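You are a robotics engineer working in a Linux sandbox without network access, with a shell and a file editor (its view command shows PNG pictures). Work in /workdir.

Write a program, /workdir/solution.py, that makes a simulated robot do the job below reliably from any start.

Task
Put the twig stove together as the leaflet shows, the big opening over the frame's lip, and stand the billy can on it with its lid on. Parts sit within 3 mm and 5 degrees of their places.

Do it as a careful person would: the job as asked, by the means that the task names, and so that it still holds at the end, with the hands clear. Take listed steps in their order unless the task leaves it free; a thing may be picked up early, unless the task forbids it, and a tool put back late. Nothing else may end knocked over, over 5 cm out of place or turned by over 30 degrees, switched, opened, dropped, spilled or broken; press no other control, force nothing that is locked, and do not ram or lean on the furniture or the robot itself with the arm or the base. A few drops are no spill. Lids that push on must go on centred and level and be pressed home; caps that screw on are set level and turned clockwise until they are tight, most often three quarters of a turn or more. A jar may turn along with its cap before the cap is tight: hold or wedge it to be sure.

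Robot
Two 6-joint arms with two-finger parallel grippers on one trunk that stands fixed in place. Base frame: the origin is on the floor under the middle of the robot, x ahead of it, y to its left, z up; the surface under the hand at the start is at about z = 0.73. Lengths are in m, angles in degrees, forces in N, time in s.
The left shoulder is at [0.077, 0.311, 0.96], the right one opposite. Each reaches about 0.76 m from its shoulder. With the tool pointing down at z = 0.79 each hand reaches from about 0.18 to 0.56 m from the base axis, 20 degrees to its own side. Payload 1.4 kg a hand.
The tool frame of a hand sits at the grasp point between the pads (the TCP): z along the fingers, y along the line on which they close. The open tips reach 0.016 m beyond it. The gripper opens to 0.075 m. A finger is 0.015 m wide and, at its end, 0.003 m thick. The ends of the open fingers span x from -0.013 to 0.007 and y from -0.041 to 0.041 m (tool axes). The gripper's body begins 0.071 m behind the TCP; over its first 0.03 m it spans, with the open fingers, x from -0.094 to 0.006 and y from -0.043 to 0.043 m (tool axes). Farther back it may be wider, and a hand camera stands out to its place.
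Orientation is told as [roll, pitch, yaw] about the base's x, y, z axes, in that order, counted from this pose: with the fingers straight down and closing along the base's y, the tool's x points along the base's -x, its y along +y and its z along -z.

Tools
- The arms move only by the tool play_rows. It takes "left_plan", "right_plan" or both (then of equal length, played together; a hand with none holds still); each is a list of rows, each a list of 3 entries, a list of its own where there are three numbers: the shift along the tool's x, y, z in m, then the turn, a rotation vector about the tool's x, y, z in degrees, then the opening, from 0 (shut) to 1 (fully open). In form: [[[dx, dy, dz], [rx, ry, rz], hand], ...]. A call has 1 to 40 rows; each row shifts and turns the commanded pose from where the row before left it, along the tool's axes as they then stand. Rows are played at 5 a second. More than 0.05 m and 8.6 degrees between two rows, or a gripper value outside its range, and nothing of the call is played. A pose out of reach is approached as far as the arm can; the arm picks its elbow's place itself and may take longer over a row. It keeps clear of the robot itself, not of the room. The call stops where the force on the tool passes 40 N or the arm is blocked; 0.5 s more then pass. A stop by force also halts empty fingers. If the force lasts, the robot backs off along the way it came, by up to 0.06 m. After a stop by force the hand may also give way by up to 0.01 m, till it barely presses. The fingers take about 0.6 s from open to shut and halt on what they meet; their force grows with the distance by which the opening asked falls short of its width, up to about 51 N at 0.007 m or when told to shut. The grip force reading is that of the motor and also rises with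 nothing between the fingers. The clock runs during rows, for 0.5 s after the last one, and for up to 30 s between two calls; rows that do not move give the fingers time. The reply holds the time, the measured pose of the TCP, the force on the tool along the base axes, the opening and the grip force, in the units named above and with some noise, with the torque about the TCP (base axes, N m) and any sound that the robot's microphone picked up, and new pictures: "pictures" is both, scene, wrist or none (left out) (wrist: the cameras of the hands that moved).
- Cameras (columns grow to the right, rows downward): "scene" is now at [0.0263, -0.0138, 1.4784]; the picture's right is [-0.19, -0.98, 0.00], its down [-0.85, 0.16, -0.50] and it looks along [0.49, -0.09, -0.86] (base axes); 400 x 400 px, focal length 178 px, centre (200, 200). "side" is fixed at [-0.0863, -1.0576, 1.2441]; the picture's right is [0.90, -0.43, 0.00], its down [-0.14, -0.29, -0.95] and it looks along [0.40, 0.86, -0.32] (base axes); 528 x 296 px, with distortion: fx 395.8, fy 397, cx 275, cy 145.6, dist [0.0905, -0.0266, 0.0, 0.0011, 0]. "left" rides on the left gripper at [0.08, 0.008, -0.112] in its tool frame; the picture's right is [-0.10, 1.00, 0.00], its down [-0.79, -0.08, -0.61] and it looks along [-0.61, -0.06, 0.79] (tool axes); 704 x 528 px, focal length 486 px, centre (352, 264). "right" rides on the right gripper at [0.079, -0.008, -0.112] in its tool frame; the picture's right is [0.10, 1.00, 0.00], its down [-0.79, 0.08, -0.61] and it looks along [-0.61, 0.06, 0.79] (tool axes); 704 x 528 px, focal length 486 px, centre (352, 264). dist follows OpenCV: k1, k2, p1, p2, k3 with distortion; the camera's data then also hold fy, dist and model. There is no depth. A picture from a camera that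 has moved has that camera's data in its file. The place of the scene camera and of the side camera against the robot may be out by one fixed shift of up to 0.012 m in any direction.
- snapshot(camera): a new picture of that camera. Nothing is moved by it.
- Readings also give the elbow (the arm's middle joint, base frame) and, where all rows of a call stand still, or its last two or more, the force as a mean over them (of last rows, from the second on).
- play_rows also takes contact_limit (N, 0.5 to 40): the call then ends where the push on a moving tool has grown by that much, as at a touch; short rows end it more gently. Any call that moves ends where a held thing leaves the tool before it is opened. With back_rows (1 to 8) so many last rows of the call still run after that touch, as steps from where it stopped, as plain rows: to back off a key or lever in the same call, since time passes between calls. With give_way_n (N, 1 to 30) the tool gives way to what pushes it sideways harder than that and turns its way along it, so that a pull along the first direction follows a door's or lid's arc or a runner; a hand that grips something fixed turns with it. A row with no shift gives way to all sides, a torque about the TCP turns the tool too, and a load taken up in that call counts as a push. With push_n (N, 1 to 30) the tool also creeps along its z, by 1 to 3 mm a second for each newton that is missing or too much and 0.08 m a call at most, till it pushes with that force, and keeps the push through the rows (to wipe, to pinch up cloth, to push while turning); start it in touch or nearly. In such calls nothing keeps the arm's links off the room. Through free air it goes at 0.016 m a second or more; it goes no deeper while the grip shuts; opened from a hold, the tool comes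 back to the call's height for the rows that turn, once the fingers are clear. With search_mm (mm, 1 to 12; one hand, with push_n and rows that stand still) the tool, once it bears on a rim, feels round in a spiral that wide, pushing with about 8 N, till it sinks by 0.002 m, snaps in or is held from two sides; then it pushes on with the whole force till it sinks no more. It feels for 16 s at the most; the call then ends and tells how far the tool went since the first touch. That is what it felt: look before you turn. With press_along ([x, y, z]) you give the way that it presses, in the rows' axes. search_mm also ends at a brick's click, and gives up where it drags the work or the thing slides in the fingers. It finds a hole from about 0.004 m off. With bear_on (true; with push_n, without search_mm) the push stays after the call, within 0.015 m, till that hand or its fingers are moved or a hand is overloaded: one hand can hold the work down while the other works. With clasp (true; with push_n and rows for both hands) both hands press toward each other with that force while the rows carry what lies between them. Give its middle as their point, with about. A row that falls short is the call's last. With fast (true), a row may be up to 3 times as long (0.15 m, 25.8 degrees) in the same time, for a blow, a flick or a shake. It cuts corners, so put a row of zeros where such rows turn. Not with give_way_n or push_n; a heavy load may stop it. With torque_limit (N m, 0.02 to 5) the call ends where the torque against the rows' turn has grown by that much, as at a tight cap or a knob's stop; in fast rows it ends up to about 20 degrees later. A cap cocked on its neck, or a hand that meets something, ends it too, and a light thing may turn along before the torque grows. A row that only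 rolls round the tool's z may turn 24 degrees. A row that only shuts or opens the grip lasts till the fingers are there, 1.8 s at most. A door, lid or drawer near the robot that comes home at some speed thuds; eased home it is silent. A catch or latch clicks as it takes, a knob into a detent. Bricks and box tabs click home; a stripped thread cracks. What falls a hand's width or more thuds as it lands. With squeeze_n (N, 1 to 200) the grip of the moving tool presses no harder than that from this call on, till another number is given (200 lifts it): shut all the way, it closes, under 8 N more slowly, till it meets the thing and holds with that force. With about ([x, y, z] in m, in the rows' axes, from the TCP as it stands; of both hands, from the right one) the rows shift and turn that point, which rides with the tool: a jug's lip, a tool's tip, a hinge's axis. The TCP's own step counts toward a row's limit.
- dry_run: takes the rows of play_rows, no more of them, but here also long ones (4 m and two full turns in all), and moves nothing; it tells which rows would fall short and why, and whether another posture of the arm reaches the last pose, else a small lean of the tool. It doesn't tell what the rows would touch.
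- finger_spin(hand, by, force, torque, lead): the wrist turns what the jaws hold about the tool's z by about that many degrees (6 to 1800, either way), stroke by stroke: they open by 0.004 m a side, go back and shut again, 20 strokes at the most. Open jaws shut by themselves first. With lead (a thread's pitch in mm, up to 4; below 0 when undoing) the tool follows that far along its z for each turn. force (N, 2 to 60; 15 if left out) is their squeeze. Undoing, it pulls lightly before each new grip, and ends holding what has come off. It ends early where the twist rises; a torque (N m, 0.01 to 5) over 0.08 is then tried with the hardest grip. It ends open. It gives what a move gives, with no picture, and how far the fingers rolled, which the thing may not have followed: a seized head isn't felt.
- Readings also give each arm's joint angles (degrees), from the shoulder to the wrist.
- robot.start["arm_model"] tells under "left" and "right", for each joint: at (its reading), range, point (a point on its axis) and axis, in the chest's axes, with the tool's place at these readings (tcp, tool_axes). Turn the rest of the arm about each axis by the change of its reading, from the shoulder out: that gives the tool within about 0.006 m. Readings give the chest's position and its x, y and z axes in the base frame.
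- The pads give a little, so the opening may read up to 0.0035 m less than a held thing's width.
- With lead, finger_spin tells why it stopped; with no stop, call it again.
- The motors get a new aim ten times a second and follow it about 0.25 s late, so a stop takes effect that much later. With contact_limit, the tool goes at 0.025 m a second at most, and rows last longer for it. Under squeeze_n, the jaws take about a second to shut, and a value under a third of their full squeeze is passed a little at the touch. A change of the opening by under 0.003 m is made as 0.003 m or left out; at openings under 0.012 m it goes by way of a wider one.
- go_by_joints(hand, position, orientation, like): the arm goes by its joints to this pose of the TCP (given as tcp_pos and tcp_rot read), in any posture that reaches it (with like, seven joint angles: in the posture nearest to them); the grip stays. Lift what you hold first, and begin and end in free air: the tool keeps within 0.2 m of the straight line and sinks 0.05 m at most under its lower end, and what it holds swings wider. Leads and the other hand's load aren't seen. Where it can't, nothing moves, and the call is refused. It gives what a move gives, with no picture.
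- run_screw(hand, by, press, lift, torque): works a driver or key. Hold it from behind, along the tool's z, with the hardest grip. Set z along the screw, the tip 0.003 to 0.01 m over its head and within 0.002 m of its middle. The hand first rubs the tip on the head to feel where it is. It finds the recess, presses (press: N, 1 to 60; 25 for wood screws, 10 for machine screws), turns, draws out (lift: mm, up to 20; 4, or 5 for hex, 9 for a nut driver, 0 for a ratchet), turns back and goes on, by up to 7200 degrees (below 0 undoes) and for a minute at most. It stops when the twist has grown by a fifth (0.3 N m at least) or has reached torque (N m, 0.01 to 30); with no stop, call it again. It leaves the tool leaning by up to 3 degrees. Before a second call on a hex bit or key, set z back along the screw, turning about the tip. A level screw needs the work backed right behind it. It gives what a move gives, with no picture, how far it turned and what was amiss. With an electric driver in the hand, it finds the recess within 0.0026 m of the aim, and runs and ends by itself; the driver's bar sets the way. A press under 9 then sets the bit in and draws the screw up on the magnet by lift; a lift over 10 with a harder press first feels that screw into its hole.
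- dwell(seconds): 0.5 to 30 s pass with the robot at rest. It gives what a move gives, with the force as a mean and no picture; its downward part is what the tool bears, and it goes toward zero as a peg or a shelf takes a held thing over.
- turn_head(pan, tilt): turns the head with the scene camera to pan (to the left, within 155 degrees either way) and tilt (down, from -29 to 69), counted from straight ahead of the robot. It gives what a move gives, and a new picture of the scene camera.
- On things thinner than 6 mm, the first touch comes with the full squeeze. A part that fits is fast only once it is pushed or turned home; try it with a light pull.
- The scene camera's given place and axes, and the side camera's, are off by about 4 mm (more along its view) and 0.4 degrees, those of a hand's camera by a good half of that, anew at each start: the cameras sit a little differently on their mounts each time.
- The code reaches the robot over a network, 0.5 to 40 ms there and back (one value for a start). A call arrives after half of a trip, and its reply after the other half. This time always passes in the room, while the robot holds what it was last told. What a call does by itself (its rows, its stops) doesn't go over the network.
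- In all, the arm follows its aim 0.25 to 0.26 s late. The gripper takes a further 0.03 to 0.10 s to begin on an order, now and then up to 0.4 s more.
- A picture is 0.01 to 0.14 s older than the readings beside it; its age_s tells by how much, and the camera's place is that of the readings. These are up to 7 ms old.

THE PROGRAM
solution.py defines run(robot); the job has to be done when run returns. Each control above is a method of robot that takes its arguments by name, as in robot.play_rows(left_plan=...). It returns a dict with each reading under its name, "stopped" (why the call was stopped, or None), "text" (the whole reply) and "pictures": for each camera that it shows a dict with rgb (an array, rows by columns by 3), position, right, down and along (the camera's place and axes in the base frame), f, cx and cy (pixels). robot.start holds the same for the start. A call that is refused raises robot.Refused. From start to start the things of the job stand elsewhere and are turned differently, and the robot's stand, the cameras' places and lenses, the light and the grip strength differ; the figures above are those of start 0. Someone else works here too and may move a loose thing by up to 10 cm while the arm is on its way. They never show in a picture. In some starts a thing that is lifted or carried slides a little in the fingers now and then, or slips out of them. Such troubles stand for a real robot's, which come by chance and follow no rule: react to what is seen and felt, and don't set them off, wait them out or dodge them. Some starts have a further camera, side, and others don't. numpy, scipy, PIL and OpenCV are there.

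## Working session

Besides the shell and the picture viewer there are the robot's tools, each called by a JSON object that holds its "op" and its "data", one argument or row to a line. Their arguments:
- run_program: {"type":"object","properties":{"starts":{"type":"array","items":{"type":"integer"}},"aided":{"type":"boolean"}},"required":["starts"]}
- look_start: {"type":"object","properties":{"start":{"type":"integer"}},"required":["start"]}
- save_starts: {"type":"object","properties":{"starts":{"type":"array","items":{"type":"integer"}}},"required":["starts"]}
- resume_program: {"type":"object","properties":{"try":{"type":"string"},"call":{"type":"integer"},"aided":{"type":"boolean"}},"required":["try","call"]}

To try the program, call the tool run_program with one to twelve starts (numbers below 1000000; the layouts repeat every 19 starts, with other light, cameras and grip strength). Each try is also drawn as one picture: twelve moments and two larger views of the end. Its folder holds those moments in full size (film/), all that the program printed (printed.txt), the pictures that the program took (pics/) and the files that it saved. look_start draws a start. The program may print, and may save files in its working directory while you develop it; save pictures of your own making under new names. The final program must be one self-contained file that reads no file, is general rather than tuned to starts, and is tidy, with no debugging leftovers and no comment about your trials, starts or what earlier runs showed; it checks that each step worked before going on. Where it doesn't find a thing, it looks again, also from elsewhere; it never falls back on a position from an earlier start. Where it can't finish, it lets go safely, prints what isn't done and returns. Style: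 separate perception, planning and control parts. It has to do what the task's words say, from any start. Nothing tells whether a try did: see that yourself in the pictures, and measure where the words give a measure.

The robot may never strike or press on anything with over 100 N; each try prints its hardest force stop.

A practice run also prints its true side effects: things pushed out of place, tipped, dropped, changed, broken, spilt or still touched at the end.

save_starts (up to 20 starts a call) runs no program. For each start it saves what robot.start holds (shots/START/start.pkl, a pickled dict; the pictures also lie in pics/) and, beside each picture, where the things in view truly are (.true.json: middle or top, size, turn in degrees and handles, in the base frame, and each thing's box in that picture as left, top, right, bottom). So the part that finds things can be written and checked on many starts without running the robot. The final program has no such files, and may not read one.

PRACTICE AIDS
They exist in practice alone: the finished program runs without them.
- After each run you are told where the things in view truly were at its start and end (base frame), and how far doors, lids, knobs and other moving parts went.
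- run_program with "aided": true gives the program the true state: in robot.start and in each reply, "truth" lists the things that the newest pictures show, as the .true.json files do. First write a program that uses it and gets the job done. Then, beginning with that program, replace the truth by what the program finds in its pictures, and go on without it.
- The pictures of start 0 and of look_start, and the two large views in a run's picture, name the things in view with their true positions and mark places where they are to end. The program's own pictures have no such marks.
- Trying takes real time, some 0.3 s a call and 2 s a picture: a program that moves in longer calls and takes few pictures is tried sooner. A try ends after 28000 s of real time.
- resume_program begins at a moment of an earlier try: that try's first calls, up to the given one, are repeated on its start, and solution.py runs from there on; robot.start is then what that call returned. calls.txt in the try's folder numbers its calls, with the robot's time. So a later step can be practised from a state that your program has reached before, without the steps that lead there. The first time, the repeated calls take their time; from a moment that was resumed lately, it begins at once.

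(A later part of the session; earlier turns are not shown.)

```bash
cd /workdir; cat src/07_* 
```

```text
# ======================================================================================================
# Planning: clearance and routes
# ======================================================================================================

ROUTE_MARGIN = 22 * MM
FAR_ENOUGH = 50 * MM
KIT_HEIGHT = 0.11
NEIGHBOUR_GAP = 0.165
MAP_CELL, MAP_CORNER, MAP_SIZE = 2 * MM, np.array([0.1, -0.6]), np.array([400, 600])
PARKED = {side: backward(side, shift(0.27, y, 1.0) @ TOOL_DOWN)[0] for side, y in ((LEFT, 0.42), (RIGHT, -0.42))}


class Patch:
    """The kit's own part of the bench. Beside and behind it stand other people's things and the leaflet."""

    def __init__(self, footprints, bare_to=0.0):
        points, middles = np.vstack(footprints), [(f[:, 1].min() + f[:, 1].max()) / 2 for f in footprints]
        sides, cells = ConvexHull(points).equations, MAP_CORNER + MAP_CELL * np.indices(MAP_SIZE).transpose(1, 2, 0)
        self.rim = 22 * MM - (cells @ sides[:, :2].T + sides[:, 2]).max(-1)
        left, right = max(max(middles) + NEIGHBOUR_GAP, bare_to) / MM, (min(middles) - NEIGHBOUR_GAP) / MM
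        bench, back, wide = BENCH_Z / MM, points[:, 0].max() / MM + 15, (-2000, 2000)
        self.surroundings = room = Shape()
        room.bulk((200, 2000), (left, 2000), (0, bench + 30))
        room.bulk((470, 2000), (left, 2000), (0, bench + 195))
        room.bulk((200, 2000), (right, -2000), (0, bench + 195))
        for height in range(0, 400, 50):
            room.bulk((back + 0.35 * height, 2000), wide, (0, bench + height + 50))
        room.bulk((-2000, 140), wide, (0, 900))                                        # the robot's stand
        room.bulk((-2000, 70), (-90, 90), (0, 2000))                                   # and its neck

    def room(self, solids, points):
        """How far points are, seen from above, from solids and from the patch's rim; below 0 beyond them."""
        def cells(places):
            return np.clip((places[..., :2] - MAP_CORNER) / MAP_CELL + 0.5, 0, MAP_SIZE - 1).astype(np.int32)

        free = np.ones(MAP_SIZE, np.uint8)
        for shape, place in solids:
            cv2.fillConvexPoly(free, cv2.convexHull(cells(apply(place, shape.points))[:, ::-1].copy()), 0)
        outside, inside = (cv2.distanceTransform(part, cv2.DIST_L2, 5) for part in (free, 1 - free))
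        return np.minimum((outside - inside) * MAP_CELL, self.rim)[tuple(np.moveaxis(cells(points), -1, 0))]


def distance_to(solids, points):
    """Distance of points from solids, which are (shape, pose), as far as it matters."""
    result = np.full(points.shape[:-1], 2.2 * FAR_ENOUGH)
    for shape, place in solids:
        local = apply(inverse(place), points.reshape(-1, 3)).reshape(points.shape)
        near = np.maximum(shape.points.min(0) - local, local - shape.points.max(0)).max(-1) < result
        result[near] = np.minimum(result[near], shape.distance(local[near]))
    return result


def solids_of(scene, but=()):
    return [(thing.shape, place) for thing, place in scene.items() if thing not in but]


class Space:
    """The room that one arm has among solids, at one opening of its fingers and with one load.

    The hand is meant to work near the close solids, so its distance from those counts fourfold.
    """

    def __init__(self, patch, arm, solids, opening, close=(), load=(), other_arm=None, floor=BENCH_Z):
        self.patch, self.arm, self.solids, self.opening = patch, arm, solids, opening
        self.close, self.load, self.other_arm, self.floor = close, load, other_arm, floor

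    def clearance(self, joints):
        centres, radii = arm_balls(self.arm.side, joints, self.opening, self.load)
        distance = np.minimum(distance_to(self.solids, centres), self.patch.surroundings.distance(centres))
        distance = np.minimum(distance, centres[..., 2] - self.floor)
        if self.other_arm:
            between = cdist(centres.reshape(-1, 3), self.other_arm[0]) - self.other_arm[1] - 15 * MM
            distance = np.minimum(distance, between.min(1).reshape(distance.shape))
        distance = np.minimum(distance - radii, 4 * (distance_to(self.close, centres) - radii))
        return np.minimum(distance.min(-1), FAR_ENOUGH)


def joint_line(side, a, b, step):
    """Postures from a (left out) to b, the hand moving by about step between them."""
    ends = forward(side, np.array([a, b])).tool[:, :3, 3]
    count = int(np.ceil((np.linalg.norm(ends[1] - ends[0]) + 0.2 * abs(b - a).max()) / step))
    return np.linspace(a, b, max(count, 1) + 1)[1:]


def plan_route(space, goal, random):
    """Corner postures of a short clear way to goal, or None: a lazily checked random roadmap."""
    arm, ends = space.arm, np.array([space.arm.joints, goal])
    tools, end_clearance = forward(arm.side, ends).tool, space.clearance(ends)

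    def clear(joints):
        away = cdist(forward(arm.side, joints).tool[:, :3, 3], tools[:, :3, 3])
        return space.clearance(joints) > np.minimum((end_clearance - 2 * MM + 0.15 * away).min(1), ROUTE_MARGIN)

    if clear(joint_line(arm.side, *ends, 8 * MM)).all():
        return [goal]
    rises = [raised(tool, height) for tool in tools for height in (0.02, 0.05, 0.09, 0.13, 0.18)]
    scattered = tools[np.arange(200) % 2] @ twist(random.normal(size=(200, 6)) * np.repeat([0, 10 * DEG], 3))
    scattered[:, :3, 3] += random.normal(size=(200, 3)) * (0.05, 0.07, 0.05) + (-0.03, 0, 0.07)
    joints, slack = arm.solve(np.vstack([rises, scattered]))
    nodes = np.vstack([joints[slack > 2], PARKED[arm.side]])
    nodes = np.vstack([ends, nodes[clear(nodes)]])
    tips = forward(arm.side, nodes).tool[:, :3, 3]
    cost, checked = cdist(tips, tips) + 0.15 * cdist(nodes, nodes) + 0.02, set()
    for _ in range(1000):
        towards_goal, way = dijkstra(cost, indices=1, return_predecessors=True)[1], [0]
        if towards_goal[0] < 0:
            break
        while way[-1] != 1:
            way.append(towards_goal[way[-1]])
        for a, b in zip(way, way[1:]):
            if (a, b) not in checked and not clear(joint_line(arm.side, nodes[a], nodes[b], 8 * MM)).all():
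                cost[a, b] = cost[b, a] = 0
                break
            checked.add((a, b))
        else:
            return nodes[way[1:]]
    return None


# ======================================================================================================
# Planning: grips, and which arm takes which part to which seat
# ======================================================================================================

Grips = namedtuple('Grips', 'tools tilts widths opening rise')
Step = namedtuple('Step', 'parts base seats fitting')
Fitting = namedtuple('Fitting', 'depth push leeway hang play')
Move = namedtuple('Move', 'merit arm part grip seat')

HOVER = 12 * MM
THINNEST = 0.6 * MM                                  # of what the fingers may hold
AMPLE, PLENTY, GOOD, USABLE = 16, 12, 7, 1.5         # merits: a move's least slack, or clearance in mm


def grips(anchors, width, opening, rise, tilts=(-8, 0, 10, 20, 28, 36, 43, 50, 56)):
    """Tool poses in a thing's axes that pinch it across y at each anchor, from either end, at each tilt."""
    cases = list(itertools.product(anchors, (0, 180), tilts))
    tools = [anchor @ turn('z', flip) @ turn('y', -tilt) @ TOOL_DOWN @ shift(z=-PAD_MIDDLE)
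             for anchor, flip, tilt in cases]
    return Grips(np.array(tools), np.array([abs(tilt) for *_, tilt in cases]),
                 (max(THINNEST, (width - 4) * MM), (width + 4) * MM), opening * MM / FULL_OPENING, rise * MM)


PLATE_GRIPS = grips([shift(x * MM, 0, 87 * MM) for x in (-20, 0, 20)], width=2, opening=24, rise=34)
GRIPS = {
    FEED_PLATE: PLATE_GRIPS,
    VENT_PLATE: PLATE_GRIPS,
    GRATE: grips([shift(z=32 * MM) @ turn('z', 90)], width=6, opening=28, rise=30),
    BAR: grips([shift(z=22 * MM)], width=2, opening=22, rise=26),
    CAN: grips([turn('z', a) @ shift(0, 42.5 * MM, 57 * MM) for a in range(0, 360, 20)], width=5, opening=28, rise=34),
    LID: grips([shift(z=24 * MM) @ turn('z', a) for a in range(0, 180, 20)], width=19, opening=44, rise=30),
    FRAME: grips([turn('z', a) @ shift(52 * MM, 52 * MM, 58 * MM) @ turn('z', b)
                  for a in range(0, 360, 90) for b in (0, 90)], width=13, opening=40, rise=66),
}


def equal_turns(shape, any_turn=False):
    """The turns about its own axis in which a part may take its seat."""
    every = 20 if any_turn or not shape.symmetry else 360 // shape.symmetry
    return np.array([turn('z', angle) for angle in range(0, 360, every)])


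def lift_out(part, scene):
    """How far a part has to rise to be clear of what it stands in or on."""
    heights = np.arange(26, 130, 4) * MM
    points = apply(scene[part], part.shape.skeleton) + heights[:, None, None] * (0, 0, 1)
    below = [(part.parent.shape, scene[part.parent])] if part.parent in scene else []
    return heights[np.argmax(distance_to(below, points).min(1) > HOVER)]


def merits(arm, tools, heights, space=None):
    """The merit of each tool pose with the vertical way over it: reach, and clearance if a space is given."""
    joints, slack = arm.solve(tools[..., None, :, :] + [shift(z=height) - np.eye(4) for height in heights])
    merit = np.minimum(slack.min(-1), AMPLE)
    within = merit > 0
    if space and within.any():
        merit[within] = np.minimum(merit[within], space.clearance(joints[within]).min(-1) / MM)
    return merit


class MovePlanner:
    """Rates the ways in which the arms can take parts to their seats in a scene, real or imagined."""

    def __init__(self, world, patch):
        self.world, self.patch = world, patch

    def workspace(self, arm, part, solids, place):
        """The room for a hand that handles a part, close to the solids that stand at a place."""
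        close, others = [], []
        for shape, at in solids:
            (close if np.linalg.norm((at - place)[:2, 3]) < 80 * MM else others).append((shape, at))
        return Space(self.patch, arm, others, GRIPS[part.shape].opening, close)

    def picks(self, arm, part, scene):
        """The grips in which an arm can take up a part, or the one in which it holds it, and their merits."""
        if part.parent is arm.tool:
            by_edges = part.shape.sheet and abs(part.local[1, 1]) < 0.7
            return inverse(part.local)[None], np.array([-1 if by_edges else AMPLE])
        if part not in scene:
            return np.zeros((0, 4, 4)), np.zeros(0)
        options = GRIPS[part.shape]
        heights = np.linspace(0, max(options.rise, lift_out(part, scene)), 3)
        space = self.workspace(arm, part, solids_of(scene), scene[part.root])
        merit = merits(arm, scene[part] @ options.tools, heights, space)
        merit = np.minimum(merit, AMPLE - 0.002 * options.tilts ** 2)
        return options.tools[merit > 0], merit[merit > 0]

    def ease(self, part, scene):
        """The mean merit of the nine best grips on a part, since a seat may suit only some of them."""
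        return np.sort(np.concatenate([self.picks(arm, part, scene)[1] for arm in self.world.arms]))[-9:].sum() / 9

    def moves(self, step, scene, any_turn=False):
        """The best way to share out a step's parts among its seats, as a list of moves."""
        table = {}
        for part in step.parts:
            picks = {arm: self.picks(arm, part, scene) for arm in self.world.arms}
            for k in range(len(step.seats)):
                table[part, k] = max((self.move(arm, part, picks[arm], step, k, scene, any_turn) for arm in picks),
                                     key=lambda move: move.merit)
        choices = [[table[pair] for pair in zip(step.parts, order)]
                   for order in itertools.permutations(range(len(step.seats)))]
        return max(choices, key=lambda moves: min(m.merit for m in moves) + 0.1 * sum(m.merit for m in moves))

    def move(self, arm, part, picks, step, k, scene, any_turn=False):
        """The best way for an arm to take a part, in one of these grips, to a step's seat number k."""
        (tools, picking), base = picks, scene[step.base]
        if not len(tools):
            return Move(-100, arm, part, None, step.seats[k])
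        seats = step.seats[k] @ equal_turns(part.shape, any_turn and part.shape is CAN)
        placing = (base @ seats[:, None] @ tools).reshape(-1, 4, 4)
        heights = np.linspace(0, max(step.fitting.depth + HOVER, GRIPS[part.shape].rise), 4)
        reach = np.minimum(merits(arm, placing, heights), np.tile(picking, len(seats)))
        best = np.argsort(-reach)[:40]
        beside = [(part.shape, base @ seat) for seat in step.seats[:k] + step.seats[k + 1:]]
        space = self.workspace(arm, part, solids_of(scene, [part]) + beside, base)
        merit = np.minimum(reach[best], merits(arm, placing[best], heights, space))
        turned, grip = divmod(best[merit.argmax()], len(tools))
        return Move(merit.max(), arm, part, tools[grip], seats[turned])

    def rehearse(self, steps, scene, enough=0.0):
        """The least merit of all moves of these steps; the count ends once it is under enough."""
        scene, least = dict(scene), AMPLE
        for step in steps:
            for move in self.moves(step, scene, any_turn=True):
                scene[move.part], least = scene[step.base] @ move.seat, min(least, move.merit)
            if least < enough:
                break
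        return least

    def reach(self, step, scene, bases):
        """By reach alone, a step's merit for each of many places of its base."""
        table = np.full((len(step.parts), len(step.seats), len(bases)), -1.0)
        scene = {thing: scene[thing] for thing in scene if thing.root in [part.root for part in step.parts]}
        for arm in self.world.arms:
            picks = [self.picks(arm, part, scene) for part in step.parts]
            tools = np.vstack([tools for tools, _ in picks])
            if not len(tools):
                continue
            tools, index = np.unique(tools, axis=0, return_inverse=True)
            shares = np.split(index.ravel(), np.cumsum([len(picking) for _, picking in picks]))
            for (k, seat), turned in itertools.product(enumerate(step.seats), equal_turns(step.parts[0].shape)):
                near = np.linalg.norm((bases @ seat)[:, :2, 3] - SHOULDER[arm.side][:2], axis=1) < 0.68
                placing = merits(arm, bases[near, None] @ (seat @ turned @ tools), [step.fitting.depth + HOVER])
                for row, share, (_, picking) in zip(table[:, k], shares, picks):
                    row[near] = np.maximum(row[near], np.minimum(placing[:, share], picking).max(1, initial=-1))
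        return np.max([table[range(len(order)), order].min(0)
                       for order in itertools.permutations(range(len(step.seats)))], 0)


# ======================================================================================================
# Planning: shifting things on the bench, so that the arms reach them
# ======================================================================================================

Stroke = namedtuple('Stroke', 'merit arm thing handle grip goal')

BENCH_MARGIN = 7 * MM
HOLDER_LEEWAY, HOLDER_TURN = 36 * MM, 18
WAY_COST, STROKE_COST = 20, 1.5                      # in merit: of each metre of sliding, and of each stroke


def spots(places):
    """Coordinates of places on the bench in which distances tell how far a thing's rim has to slide."""
    return np.concatenate([places[..., :2, 3], 0.07 * places[..., :2, 0]], -1)


def keeps_clear(room, way):
    """Whether there is room enough after so long a way; near its start (the first) it may be as tight as there."""
    return room > np.minimum(BENCH_MARGIN, room[0] - 3 * MM + 0.3 * way)


class BenchPlanner(MovePlanner):
    """Finds better places for things on the bench, and the strokes that take them there."""

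    def imagined(self, thing, place, scene):
        """The scene with a thing, and all that it carries, at another place."""
        change = place @ inverse(scene[thing])
        return {**scene, **{member: change @ scene[member] for member in self.world.family(thing)}}

    def room_for(self, thing, places, scene):
        """Clearance of a thing at these places from the other things and from the patch's rim."""
        group = self.world.family(thing)
        points = np.vstack([apply(at, shape.skeleton) for shape, at in self.world.members(group)] + [np.zeros(3)])
        points = points[np.unique(np.round(points[:, :2] / (5 * MM)), axis=0, return_index=True)[1]]
        return self.patch.room(solids_of(scene, group), apply(places, points)).min(-1)

    def places_around(self, thing, centre, reach, spacing, turns, scene):
        """Free places for a thing on a grid around centre."""
        offsets = np.arange(-(reach // spacing), reach // spacing + 1) * spacing
        x, y, yaw = (axis.ravel() for axis in np.meshgrid(offsets, offsets, turns))
        x, y, yaw = np.array([x + centre[0, 3], y + centre[1, 3], yaw + yaw_of(centre)])[:, np.hypot(x, y) <= reach]
        places = twist(np.column_stack([x, y, 0 * x + BENCH_Z, 0 * x, 0 * x, yaw * DEG]))
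        return places[self.room_for(thing, places, scene) > BENCH_MARGIN]

    def stroke(self, thing, goal, scene):
        """The best way for a free hand to slide a thing straight to goal, or None."""
        group = self.world.family(thing)
        path = np.vstack([[scene[thing]], line(scene[thing], goal, 10)])
        way = np.linalg.norm(spots(path) - spots(path[0]), axis=1)
        if not keeps_clear(self.room_for(thing, path, scene) + 2 * MM, way).all():
            return None
        handles = [member for member in group if member.shape in GRIPS
                   and (member is thing or thing.shape is REST or member.shape in (FEED_PLATE, VENT_PLATE))]
        found = []
        for arm, handle in itertools.product(self.world.arms, handles):
            tools, merit = self.picks(arm, handle, scene)
            if self.world.held(arm) or not len(tools):
                continue
            options, grip = GRIPS[handle.shape], inverse(scene[thing]) @ scene[handle] @ tools
            on_the_way = Space(self.patch, arm, solids_of(scene, group), options.opening)
            merit = np.minimum(merit, merits(arm, path[:, None] @ grip, [0], on_the_way).min(0))
            merit = np.minimum(merit, merits(arm, goal @ grip, [0, options.rise / 2, options.rise], on_the_way))
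            found.append(Stroke(merit.max() - 3 * (handle is not thing), arm, thing, handle, tools[merit.argmax()], goal))
        return max((stroke for stroke in found if stroke.merit > USABLE), key=lambda s: s.merit, default=None)

    def better_place(self, thing, worth, scene, turns=(0,)):
        """The stroke that does most for the worth of a scene by shifting a thing, or None. Holders stay near home."""
        if thing.shape in GRIPS:
            price, places = WAY_COST, self.places_around(thing, scene[thing], 0.2, 40 * MM, turns, scene)
        else:
            price, places = 3 * WAY_COST, self.places_around(thing, thing.home, HOLDER_LEEWAY, HOLDER_LEEWAY / 3.01,
                                                             np.linspace(-HOLDER_TURN, HOLDER_TURN, 5), scene)
        costs = STROKE_COST + price * np.linalg.norm(spots(places) - spots(scene[thing]), axis=1)
        now = worth(scene)
        best, chosen = now if now > USABLE else -np.inf, None
        for k in np.argsort(costs)[:300]:
            if PLENTY - costs[k] <= best:
                break
            value = min(worth(self.imagined(thing, places[k], scene)), PLENTY)
            stroke = self.stroke(thing, places[k], scene) if value > max(best + costs[k], USABLE) else None
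            if stroke:
                best, chosen = value - costs[k], stroke
        return chosen

    def free_place(self, arm, part, grip, scene):
        """The merit of putting a part down in this grip, and the free place on the bench for it, near its home."""
        places = self.places_around(part, part.home, 0.5, 20 * MM, np.arange(-180, 180, 30), scene)
        options = GRIPS[part.shape]
        space = Space(self.patch, arm, solids_of(scene, [part]), options.opening)
        merit = merits(arm, places @ grip, [0, options.rise], space)
        if not (merit > 0).any():
            return -1, None
        costs = 2 * WAY_COST * np.linalg.norm(spots(places) - spots(part.home), axis=1)
        best = np.argmax(np.where(merit > 0, merit - costs, -np.inf))
        return merit[best], places[best]


class SitePlanner:
    """Finds the frame a site at which the arms reach the seats of some steps, and a way to slide it there."""

    def __init__(self, planner, frame, steps, scene):
        self.planner, self.frame, self.steps = planner, frame, steps
        sites = planner.places_around(frame, scene[frame], 0.3, 14 * MM, np.arange(-180, 180, 12), {})
        self.places = np.vstack([[scene[frame]], sites])
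        tree = KDTree(spots(self.places))
        self.links = tree.sparse_distance_matrix(tree, 21 * MM, output_type='coo_matrix').tocsr()
        self.apart = np.linalg.norm(tree.data - tree.data[0], axis=1)
        self.reach = np.full(len(self.places), float(AMPLE))
        for step in steps:
            if step.base is frame and step.parts[0].shape is not CAN:
                usable = self.reach > USABLE
                self.reach[usable] = np.minimum(self.reach[usable], planner.reach(step, scene, self.places[usable]))

    def _ways(self, scene):
        """For each site the cost of the way there, and the site before it on that way."""
        free = keeps_clear(self.planner.room_for(self.frame, self.places, scene), self.apart)
        lengths, before = dijkstra(self.links.multiply(np.where(free, 1, 1000)), indices=0, limit=1,
                                   return_predecessors=True)
        return np.where(self.reach > USABLE, WAY_COST * lengths, np.inf), before

    def _strokes(self, site, before, scene):
        """The strokes, three at most, that take the frame along the way to a site; none if there are no such."""
        way, strokes = [], []
        while site > 0:
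            way, site = way + [site], before[site]
        while way and len(strokes) < 3:
            tries = ((k, self.planner.stroke(self.frame, self.places[way[k]], scene)) for k in range(0, len(way), 2))
            left, stroke = next((pair for pair in tries if pair[1]), (0, None))
            if not stroke:
                return []
            way, strokes = way[:left], strokes + [stroke]
            scene = self.planner.imagined(self.frame, stroke.goal, scene)
        return [] if way else strokes

    def promise(self, scene):
        """By reach alone, the merit of the best site that the things of a scene leave open, less part of its cost."""
        return (self.reach - self._ways(scene)[0] / 3).max()

    def best(self, scene):
        """The merit of the best site in a scene, and the first stroke towards it."""
        costs, before = self._ways(scene)
        score, merit, first = -100, -100, None
        for k in np.argsort(costs - self.reach)[:80]:
            if self.reach[k] - costs[k] < score + 0.5:
                break
            needed = max(USABLE, score + costs[k])
            exact = self.planner.rehearse(self.steps, self.planner.imagined(self.frame, self.places[k], scene), needed)
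            strokes = self._strokes(k, before, scene) if exact > needed else []
            if strokes and exact - STROKE_COST * (len(strokes) - 1) > needed:
                score, merit, first = exact - costs[k] - STROKE_COST * (len(strokes) - 1), exact, strokes[0]
        return merit, first

    def plan(self, scene, movable):
        """The same, but if no good site is open, the first stroke may take another thing out of the way."""
        merit, first = self.best(scene)
        for thing in movable:
            stroke = self.planner.better_place(thing, self.promise, scene) if merit < GOOD else None
            if stroke:
                cleared = self.best(self.planner.imagined(thing, stroke.goal, scene))[0]
                if cleared > max(merit + STROKE_COST, USABLE):
                    merit, first = cleared, stroke
        return merit, first


# ======================================================================================================
# Planning: where a hand camera should look from
# ======================================================================================================

View = namedtuple('View', 'worth arm joints')


def live_space(world, patch, arm, opening=None, other_postures=()):
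    """The room that an arm has now. While a thing is lost, that is only what lies above the kit."""
    other = world.other(arm)
    floor = BENCH_Z + KIT_HEIGHT * any(thing.lost for thing in world.things)
    centres, radii = arm_balls(other.side, np.array([other.joints, *other_postures]), other.opening, world.load(other))
    return Space(patch, arm, solids_of(world.scene()), arm.opening if opening is None else opening, load=world.load(arm),
                 other_arm=(centres.reshape(-1, 3), np.tile(radii, len(centres))), floor=floor)


class ViewPlanner:
    """Draws camera poses that an arm can take around a point, and rates what they would show."""

    def __init__(self, world, space, random):
        self.world, self.space, self.arm, self.random = world, space, space.arm, random

    def _poses(self, middle, distances, elevations, avoid):
        count = 5000
        azimuth, roll = self.random.uniform(-np.pi, np.pi, (2, count))
        angles = np.column_stack([azimuth, np.pi / 2 + self.random.uniform(*elevations, count) * DEG, roll])
        cameras = np.tile(np.eye(4), (count, 1, 1))
        cameras[:, :3, :3] = Rotation.from_euler('ZYZ', angles).as_matrix()
        cameras[:, :3, 3] = middle - cameras[:, :3, 2] * self.random.uniform(*distances, (count, 1))
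        cameras = cameras @ turn('x', -9)
        joints, slack = self.arm.solve(cameras @ inverse(self.arm.camera.local))
        keep = slack > 8
        for place in avoid:
            keep &= np.linalg.norm(cameras[:, :3, 3] - place, axis=1) > 0.08
        cameras, joints = cameras[keep][:400], joints[keep][:400]
        keep = self.space.clearance(joints) > 30 * MM if len(joints) else []
        return list(zip(cameras[keep], joints[keep]))[:50]

    def _ranked(self, poses, worth):
        views = [View(worth(camera) - 0.02 * abs(joints - self.arm.joints).max(), self.arm, joints)
                 for camera, joints in poses]
        return sorted(views, key=lambda view: -view.worth)

    def whole(self, thing, avoid):
        """Views, best first, that show all of a thing; on the bench, however it is turned."""
        group, halo = self.world.family(thing), Shape()
        points = np.vstack([apply(at, shape.skeleton) for shape, at in self.world.members(group)])
        radius, height = np.hypot(*points[:, :2].T).max(), points[:, 2].max()
        halo.circle((0, 0, 0), radius / MM)
        halo.circle((0, 0, height / MM), 0.7 * radius / MM)
        middle = apply(thing.pose, np.array([0, 0, height / 3]))

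        def worth(camera):
            if thing.on_bench and not thing.fallen:
                share = len(self.world.shown(self.arm, camera, group, [(halo, np.eye(4))]).points) / len(halo.points)
            else:
                share = 3 * len(self.world.shown(self.arm, camera, group).points) / len(thing.shape.points)
            edge_on = thing.shape.edge_on((inverse(thing.pose) @ camera)[:3, 3])
            return share - edge_on - np.linalg.norm(camera[:3, 3] - middle)

        near = self._poses(middle, (0.17 + radius, 0.27 + radius), (32, 75), avoid)
        return self._ranked(near or self._poses(middle, (0.2 + radius, 0.42 + radius), (15, 75), avoid), worth)

    def fitting(self, part, base):
        """Views, best first, that tell where a part is against its base."""
        lever = np.diag([1, 1, 0.3, 0.05 ** 2, 0.05 ** 2, 0.05 ** 2 * bool(part.shape.symmetry)])

        def doubt(camera, thing):
            slopes = self.world.shown(self.arm, camera, [thing]).slopes
            usable = len(slopes) > 2 * FEWEST_POINTS and not thing.shape.edge_on((inverse(thing.pose) @ camera)[:3, 3])
            information = edge_information(slopes, np.full(len(slopes), 0.15 * usable))[0]
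            return np.linalg.inv(information + np.linalg.inv(spread(4, 4)))

        def worth(camera):
            return -np.sqrt(np.trace((doubt(camera, part) + doubt(camera, base)) @ lever)) / MM

        middle = part.pose[:3, 3] * (1, 1, 0) + (0, 0, (3 * part.pose[2, 3] + base.pose[2, 3]) / 4)
        return self._ranked(self._poses(middle, (0.22, 0.36), (15, 60), ()), worth)
```

```bash
cd /workdir; cat src/07x* src/08*
```

```text
# ======================================================================================================
# Planning: taking up a fallen sheet in any grip, and passing it from hand to hand
# ======================================================================================================

Rescue = namedtuple('Rescue', 'merit arm options grip held')
Handover = namedtuple('Handover', 'posture grip')

FINGER_TIP = 9 * MM                                  # ahead of the pads' middle
RESCUE_LIFT = 0.1
LEAST_PITCH = 35 * DEG                               # keeps the gripper's body off the bench


def rim_grips(shape, pry=0, depth=16):
    """Grips on a sheet's faces, all round its rim.

    With the tool pried up from the sheet's plane, one finger hooks under the rim and the other bears on top.
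    """
    slant, anchors = depth * np.tan(pry * DEG), []
    for angle, share in itertools.product((0, 90, 180, 270), (-0.7, -0.35, 0, 0.35, 0.7)):
        along, _, across = shape.half[::-1 if angle % 180 else 1]
        rim = shape.middle @ turn('y', angle) @ shift(share * along, 0, across)
        anchors.append(rim @ turn('x', pry) @ shift(0, -slant * MM / 2, FINGER_TIP - depth * MM))
    options = grips(anchors, width=2, opening=abs(slant) + 16, rise=30, tilts=(-45, -22, 0, 22, 45))
    return options._replace(tilts=(options.tilts + abs(pry)) / 2, widths=(THINNEST, (abs(slant) + 7) * MM))


def edge_grips(strips, width):
    """Grips from either face on the two edges of strips of a sheet, which run along x."""
    anchors = [strip @ turn('x', angle) @ shift(z=FINGER_TIP - MM) for strip in strips for angle in (-90, 90)]
    return grips(anchors, width, opening=width + 16, rise=26, tilts=(-12, 0, 12, 24))


RIM_GRIPS = {shape: rim_grips(shape) for shape in (BAR, FEED_PLATE, VENT_PLATE)}
PRYING_GRIPS = [rim_grips(VENT_PLATE, sign * pry, depth)
                for pry, depth in ((25, 16), (40, 14), (55, 11)) for sign in (-1, 1)]
EDGE_GRIPS = {
    BAR: [edge_grips([shift(x * MM, 0, 12 * MM) for x in (-38, -25, 25, 38)], width=24)],
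    FEED_PLATE: [edge_grips([shift(z=15 * MM)], width=30),
                 edge_grips([shift(x * MM, 0, 52 * MM) @ turn('y', 90) for x in (-39.75, 39.75)], width=19.5)],
    VENT_PLATE: [],
}
BENCH = block_shape(4000, 4000, BENCH_Z / MM, symmetry=1)


def backed_off(tool, length):
    return tool @ shift(z=-length)


class RescuePlanner:
    """Finds a way to get hold of a fallen sheet, and to pass it on till a hand holds it as it needs to."""

    def __init__(self, planner, random):
        self.planner, self.world, self.patch, self.random = planner, planner.world, planner.patch, random

    def _grip_merits(self, arm, part, options, scene):
        tools = scene[part] @ options.tools
        ways = np.stack([backed_off(tools, 3 * MM), backed_off(tools, options.rise / 2), backed_off(tools, options.rise),
                         raised(tools, RESCUE_LIFT / 2), raised(tools, RESCUE_LIFT)], 1)
        low = [thing for thing in scene if thing.shape in (RACK, REST)]
        close = [(BENCH, np.eye(4))] + [(thing.shape, scene[thing]) for thing in low]
        space = Space(self.patch, arm, solids_of(scene, [part] + low), options.opening, close, floor=0)
        merit = np.full(len(tools), -1.0)
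        steep = tools[:, 2, 2] < -np.sin(LEAST_PITCH)
        merit[steep] = merits(arm, ways[steep], [0], space).min(1)
        return merit

    def rescue(self, part, scene):
        """The best way to take up a fallen sheet. Chance has a say, so that a grip that fails is not tried for ever."""
        rim, best = RIM_GRIPS[part.shape], Rescue(-1, None, None, None, None)
        kinds = [(options, options) for options in EDGE_GRIPS[part.shape] + [rim]]
        kinds += [(options, rim) for options in PRYING_GRIPS * (part.shape is not BAR)]
        for arm, (options, held) in itertools.product(self.world.arms, kinds):
            merit = self._grip_merits(arm, part, options, scene)
            merit *= (merit > USABLE) * (1 - options.tilts / 150) * self.random.uniform(0.85, 1, len(merit))
            if merit.max() > best.merit:
                best = Rescue(merit.max(), arm, options, options.tools[merit.argmax()], held.tools[merit.argmax()])
        return best

    def _meetings(self, arm, part, tools, scene):
        """For each grip of the other hand the best posture in which an arm can offer a part, and its merit."""
        taker, count = self.world.other(arm), 12000
        places = np.tile(np.eye(4), (count, 1, 1))
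        places[:, :3, :3] = Rotation.from_quat(self.random.normal(size=(count, 4))).as_matrix()
        places[:, :3, 3] = self.random.uniform((0.3, -0.08, 0.97), (0.45, 0.08, 1.08), (count, 3))
        places = places @ inverse(part.shape.middle)
        postures, slack = arm.solve(places @ inverse(part.local))
        places, postures = places[slack > PLENTY][:500], postures[slack > PLENTY][:500]
        free = Space(self.patch, arm, solids_of(scene), arm.opening, load=self.world.load(arm)).clearance(postures) > 40 * MM
        places, postures = places[free], postures[free]
        found = []
        for grip in tools:
            way = np.array([grip, backed_off(grip, 40 * MM)])
            reach = taker.solve(places[:, None] @ way)[1].min(1)
            k = reach.argmax()
            space = Space(self.patch, taker, solids_of(scene), 0.4, other_arm=arm_balls(arm.side, postures[k], 0.4))
            found.append((postures[k], merits(taker, places[k] @ way, [0], space).min()))
        return [np.array(column) for column in zip(*found)]

    def handover(self, arm, part, steps, scene):
        """The best way to pass a part to the other hand, or None.

        That hand should be able to do one of these steps with it; else it takes it low down, to pass it back.
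        """
        taker, standard, rim = self.world.other(arm), GRIPS[part.shape].tools, RIM_GRIPS[part.shape].tools
        postures, merit = self._meetings(arm, part, standard, scene)
        for step in steps:
            move = max((self.planner.move(taker, part, (standard, merit), step, k, scene) for k in range(len(step.seats))),
                       key=lambda move: move.merit)
            if move.merit > USABLE:
                return Handover(postures[(standard == move.grip).all((1, 2)).argmax()], move.grip)
        postures, merit = self._meetings(arm, part, rim, scene)
        away = np.linalg.norm(backed_off(rim, 0.06)[:, :3, 3] - standard[:, :3, 3].mean(0), axis=1)
        k = np.argmax(np.minimum(merit, PLENTY) * away)
        return Handover(postures[k], rim[k]) if merit[k] > USABLE else None


# ======================================================================================================
# Control
# ======================================================================================================

BRISK, STEADY, GENTLE = 36 * MM, 22 * MM, 7 * MM         # way per row
FRICTION = np.array([0.12, 0.68, 0.45, 0.42, 0.18, 0.12]) * DEG      # by which a turning joint trails its command
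TRIM_GAINS = np.array([0.8, 0.8, 0.45, 0.45, 0.8, 0.8])              # lower for the joints that stick and slip
SLIGHT_TURN, SCATTER, MOST_BIAS = 0.15 * DEG, 1.5 * DEG, 4 * DEG
ROWS_PER_CALL = 40
MISS_WEIGHTS = np.array([1, 1, 0.4, 0.03, 0.03, 0.05])
HEADROOM = 20 * MM


def reading(reply, side):
    rotation = Rotation.from_euler('xyz', reply[side + '_tcp_rot'], degrees=True).as_matrix()
    return pose(rotation, reply[side + '_tcp_pos']) @ TOOL_DOWN


def miss(actual, wanted):
    """How far something is off its pose, with most weight on where it is sideways."""
    turned = motion_between(wanted, actual)[3:]
    return np.linalg.norm(np.r_[actual[:3, 3] - wanted[:3, 3], wanted[:3, :3] @ turned] * MISS_WEIGHTS)


def directions(start, path):
    """The way, from -1 to 1, in which each joint is turning at each posture of a path."""
    ways, behind = [], start
    for posture in path:
        behind = np.clip(behind, posture - SLIGHT_TURN, posture + SLIGHT_TURN)
        ways.append((posture - behind) / SLIGHT_TURN)
    return np.array(ways)


class Drive:
    """Moves one arm. Its soft joints come to rest short of their command, so it aims that much beyond."""

    def __init__(self, robot, world, arm):
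        self.robot, self.world, self.arm = robot, world, arm
        self.command = forward(arm.side, arm.read).tool
        self.aim, self.bias = arm.joints, np.zeros(6)    # the last posture asked for, and each joint's steady lag
        self.width = FULL_OPENING

    @property
    def dropped(self):
        """The part that the hand should hold, if its fingers have shut on nothing."""
        return self.world.held(self.arm) if self.width < THINNEST else None

    def _play(self, rows):
        side = self.arm.side
        for first in range(0, len(rows), ROWS_PER_CALL):
            plan = [[row[:3].tolist(), (row[3:] / DEG).tolist(), float(self.arm.opening)]
                    for row in rows[first:first + ROWS_PER_CALL]]
            try:
                reply = self.robot.play_rows(**{side + '_plan': plan})
            except self.robot.Refused as refusal:
                self.command = forward(side, self.arm.read).tool
                raise Failure(f'a move of the {side} arm was refused ({refusal})') from refusal
            for arm in self.world.arms:
                self.world.take_reading(arm, reading(reply, arm.side))
            self.width = reply[side + '_grip_width']
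            if reply['stopped']:
                self.command = reading(reply, side)
                raise Failure(f'the {side} arm was stopped ({reply["stopped"]})')
            if self.dropped:
                raise Failure(f'the {self.dropped.name} has slipped out')

    def _trim(self, wanted):
        """Learns from how far the joints are off a posture. Too large a bias is moved into the command."""
        side, short = self.arm.side, wanted - self.arm.joints
        self.bias = self.bias + short - (1 - TRIM_GAINS) * np.clip(short, -SCATTER, SCATTER)
        if abs(self.bias).max() > MOST_BIAS:
            self.command, self.bias = forward(side, backward(side, self.command)[0] - self.bias).tool, np.zeros(6)

    def follow(self, path, pace, touching=False):
        """Goes through these postures (true joint angles) and comes to rest."""
        arm, rows, path = self.arm, [], np.array(path)
        commands = path - arm.error_at(path) + self.bias + FRICTION * directions(arm.joints, path)
        for target in forward(arm.side, np.clip(commands, JOINT_LOW, JOINT_HIGH)).tool:
            motion = motion_between(self.command, target)
            count = int(max(np.linalg.norm(motion[:3]) / (1.3 * pace), np.linalg.norm(motion[3:]) / (8 * DEG))) + 1
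            for place in line(self.command, target, count):
                rows.append(motion_between(self.command, place))
                self.command = place
        self.aim = path[-1]
        self._play(rows + [np.zeros(6)])
        if not touching:
            self._trim(self.aim)

    def travel(self, corners):
        """Goes along a route, with a short rest at each corner so as not to cut it."""
        path, last, pace = [], self.arm.joints, STEADY if self.world.held(self.arm) else BRISK
        for corner in corners:
            path += [*joint_line(self.arm.side, last, corner, pace), corner]
            last = corner
        self.follow(path, pace)

    def _postures(self, places, body):
        joints, slack = self.arm.solve(places @ inverse(body.pose) @ self.arm.tool.pose)
        if slack[-1] < -3:
            raise Failure(f'the {self.arm.side} arm does not reach that far')
        return joints

    def glide(self, goal, body, touching=False):
        """Takes the tool, or a body that goes with it, straight to goal."""
        places = line(body.pose, goal, int(gap(body.pose, goal) / GENTLE) + 1)
        self.follow(self._postures(places, body), GENTLE, touching)

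    def rise(self, height):
        self.glide(raised(self.arm.tool.pose, height), self.arm.tool)

    def relax(self):
        """Stops pushing, if something holds the arm off its aim."""
        if gap(forward(self.arm.side, self.aim).tool, self.arm.pose) > 4 * MM:
            self.follow([self.arm.joints], GENTLE, touching=True)

    def retreat(self, height):
        """Takes the tool up by height: straight, or as much back along its fingers as the reach demands."""
        tool = self.arm.tool.pose
        back = tool @ shift(z=height / min(tool[2, 2], -0.5))
        goals = line(raised(tool, height), back, 3)
        goals = np.vstack([[raised(tool, height)], goals])
        self.glide(goals[np.argmax(np.minimum(self.arm.solve(goals)[1], 1))], self.arm.tool)

    def settle(self, goal, body, tolerance, tries=6):
        """Brings a body that goes with the tool to goal, going by the readings; tells how far off it stays."""
        stuck = 0
        for _ in range(tries):
            before = miss(body.pose, goal)
            if before < tolerance or stuck == 2:
                break
            self.glide(goal, body)
            stuck = stuck + 1 if miss(body.pose, goal) > max(0.9 * before, 5 * MM) else 0
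        return miss(body.pose, goal)

    def sink(self, seat, body, low, stride, push):
        """Lowers a body over a seat till it is low, or lags by push behind its aim; tells its height.

        It may touch things on the way, so it is trimmed only sideways.
        """
        aim = height = body.pose[2, 3] - seat[2, 3]
        for _ in range(20):
            if height < low or height - aim > push:
                break
            aim -= min(stride, height - low + 1.3 * MM)
            self.glide(raised(seat, aim), body, touching=True)
            height = body.pose[2, 3] - seat[2, 3]
            self._trim(self._postures(raised(seat, height)[None], body)[0])
        return height

    def drag(self, goal, body):
        """Slides a body over the bench to goal, aiming beyond it by as much as it stays behind."""
        aim = goal
        for _ in range(3):
            self.glide(aim, body, touching=True)
            behind = motion_between(body.pose, goal) * (1, 1, 0, 0, 0, 1)
            if not 2.5 * MM < gap(twist(behind), np.eye(4)) < 30 * MM:
                break
            aim = aim @ twist(0.8 * behind)

    def set_fingers(self, opening):
        self.arm.opening = opening
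        self._play([np.zeros(6)] * 4)

    def arrive(self, goal):
        """Takes the tool straight to goal; tells whether it got there without meeting anything."""
        tool = self.arm.tool
        self.glide(goal, tool, touching=True)
        return gap(tool.pose, goal) < 9 * MM and self.settle(goal, tool, 1.5 * MM) < 4 * MM

    def shut(self, widths):
        """Shuts the fingers; tells whether they halt between these two widths."""
        self.set_fingers(0.0)
        return widths[0] < self.width < widths[1]

    def back_out(self, opening):
        """Eases off, opens the fingers and draws them back along their length."""
        self.relax()
        self.set_fingers(opening)
        self.glide(backed_off(self.arm.tool.pose, 35 * MM), self.arm.tool)

    def picture(self):
        return self.robot.snapshot(camera=self.arm.side)['pictures'][self.arm.side]


class Pilot:
    """Takes the arms about the bench, clear of the things and of each other."""

    def __init__(self, robot, world, random):
        self.world, self.random, self.patch = world, random, None
        self.drives = {arm: Drive(robot, world, arm) for arm in world.arms}

    def space(self, arm, opening=None, other_postures=()):
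        return live_space(self.world, self.patch, arm, opening, other_postures)

    def withdraw(self, arm):
        """Lifts a hand till neither it nor its load is in or against anything, straight up if it reaches."""
        space, tool = self.space(arm), arm.tool.pose
        space.other_arm = None
        if space.clearance(arm.joints[None])[0] >= 4 * MM:
            return
        up, back, inward = np.array([0, 0, 1]), -tool[:3, 2], SHOULDER[arm.side] - tool[:3, 3]
        inward /= np.linalg.norm(inward)
        for way in (up, (up + back) / 2, back, (2 * up + inward) / 3, (up + inward) / 2, (up + 3 * inward) / 4):
            goals = np.array([shift(*way * length) @ tool for length in np.arange(5, 140, 5) * MM])
            joints, slack = arm.solve(goals)
            way_out = (space.clearance(joints) > 8 * MM) & (slack > -3)
            if way_out.any():
                return self.drives[arm].glide(goals[way_out.argmax()], arm.tool)
        raise Failure(f'the {arm.side} hand cannot get clear')

    def make_way(self, arm, postures):
        """Parks the other arm if it is near any of these postures of an arm."""
        space = self.space(arm)
        space.solids = []
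        beside_other = space.clearance(postures)
        space.other_arm = None
        if (beside_other < np.minimum(space.clearance(postures), 40 * MM)).any():
            self.park(self.world.other(arm))

    def try_route(self, arm, goal, opening):
        """Takes an arm to a posture if there is a clear route past the other one; tells if so."""
        self.withdraw(arm)
        route = plan_route(self.space(arm, max(arm.opening, opening)), goal, self.random)
        if route is not None:
            arm.opening = opening
            self.drives[arm].travel(route)
        return route is not None

    def park(self, arm):
        if abs(arm.joints - PARKED[arm.side]).max() > 6 * DEG and not self.try_route(arm, PARKED[arm.side], arm.opening):
            raise Failure(f'there is no clear way back for the {arm.side} arm')

    def travel(self, arm, goal, opening):
        """Takes an arm to a posture by a clear route; the other one makes way if it has to."""
        self.make_way(arm, goal[None])
        if not self.try_route(arm, goal, opening):
            self.park(self.world.other(arm))
            if not self.try_route(arm, goal, opening):
                raise Failure(f'there is no clear way for the {arm.side} arm')

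    def hover(self, arm, tool, height, opening):
        """Takes the tool to a height over a pose, or a little more, and tells the postures of the way down."""
        heights = (height + HEADROOM, height + HEADROOM / 2, height, height / 2, 0)
        joints, slack = arm.solve(np.array([raised(tool, height) for height in heights]))
        self.make_way(arm, joints)
        self.travel(arm, joints[0 if slack[0] > 3 else 1 if slack[1] > 3 else 2], opening)
        return joints[2:]
```

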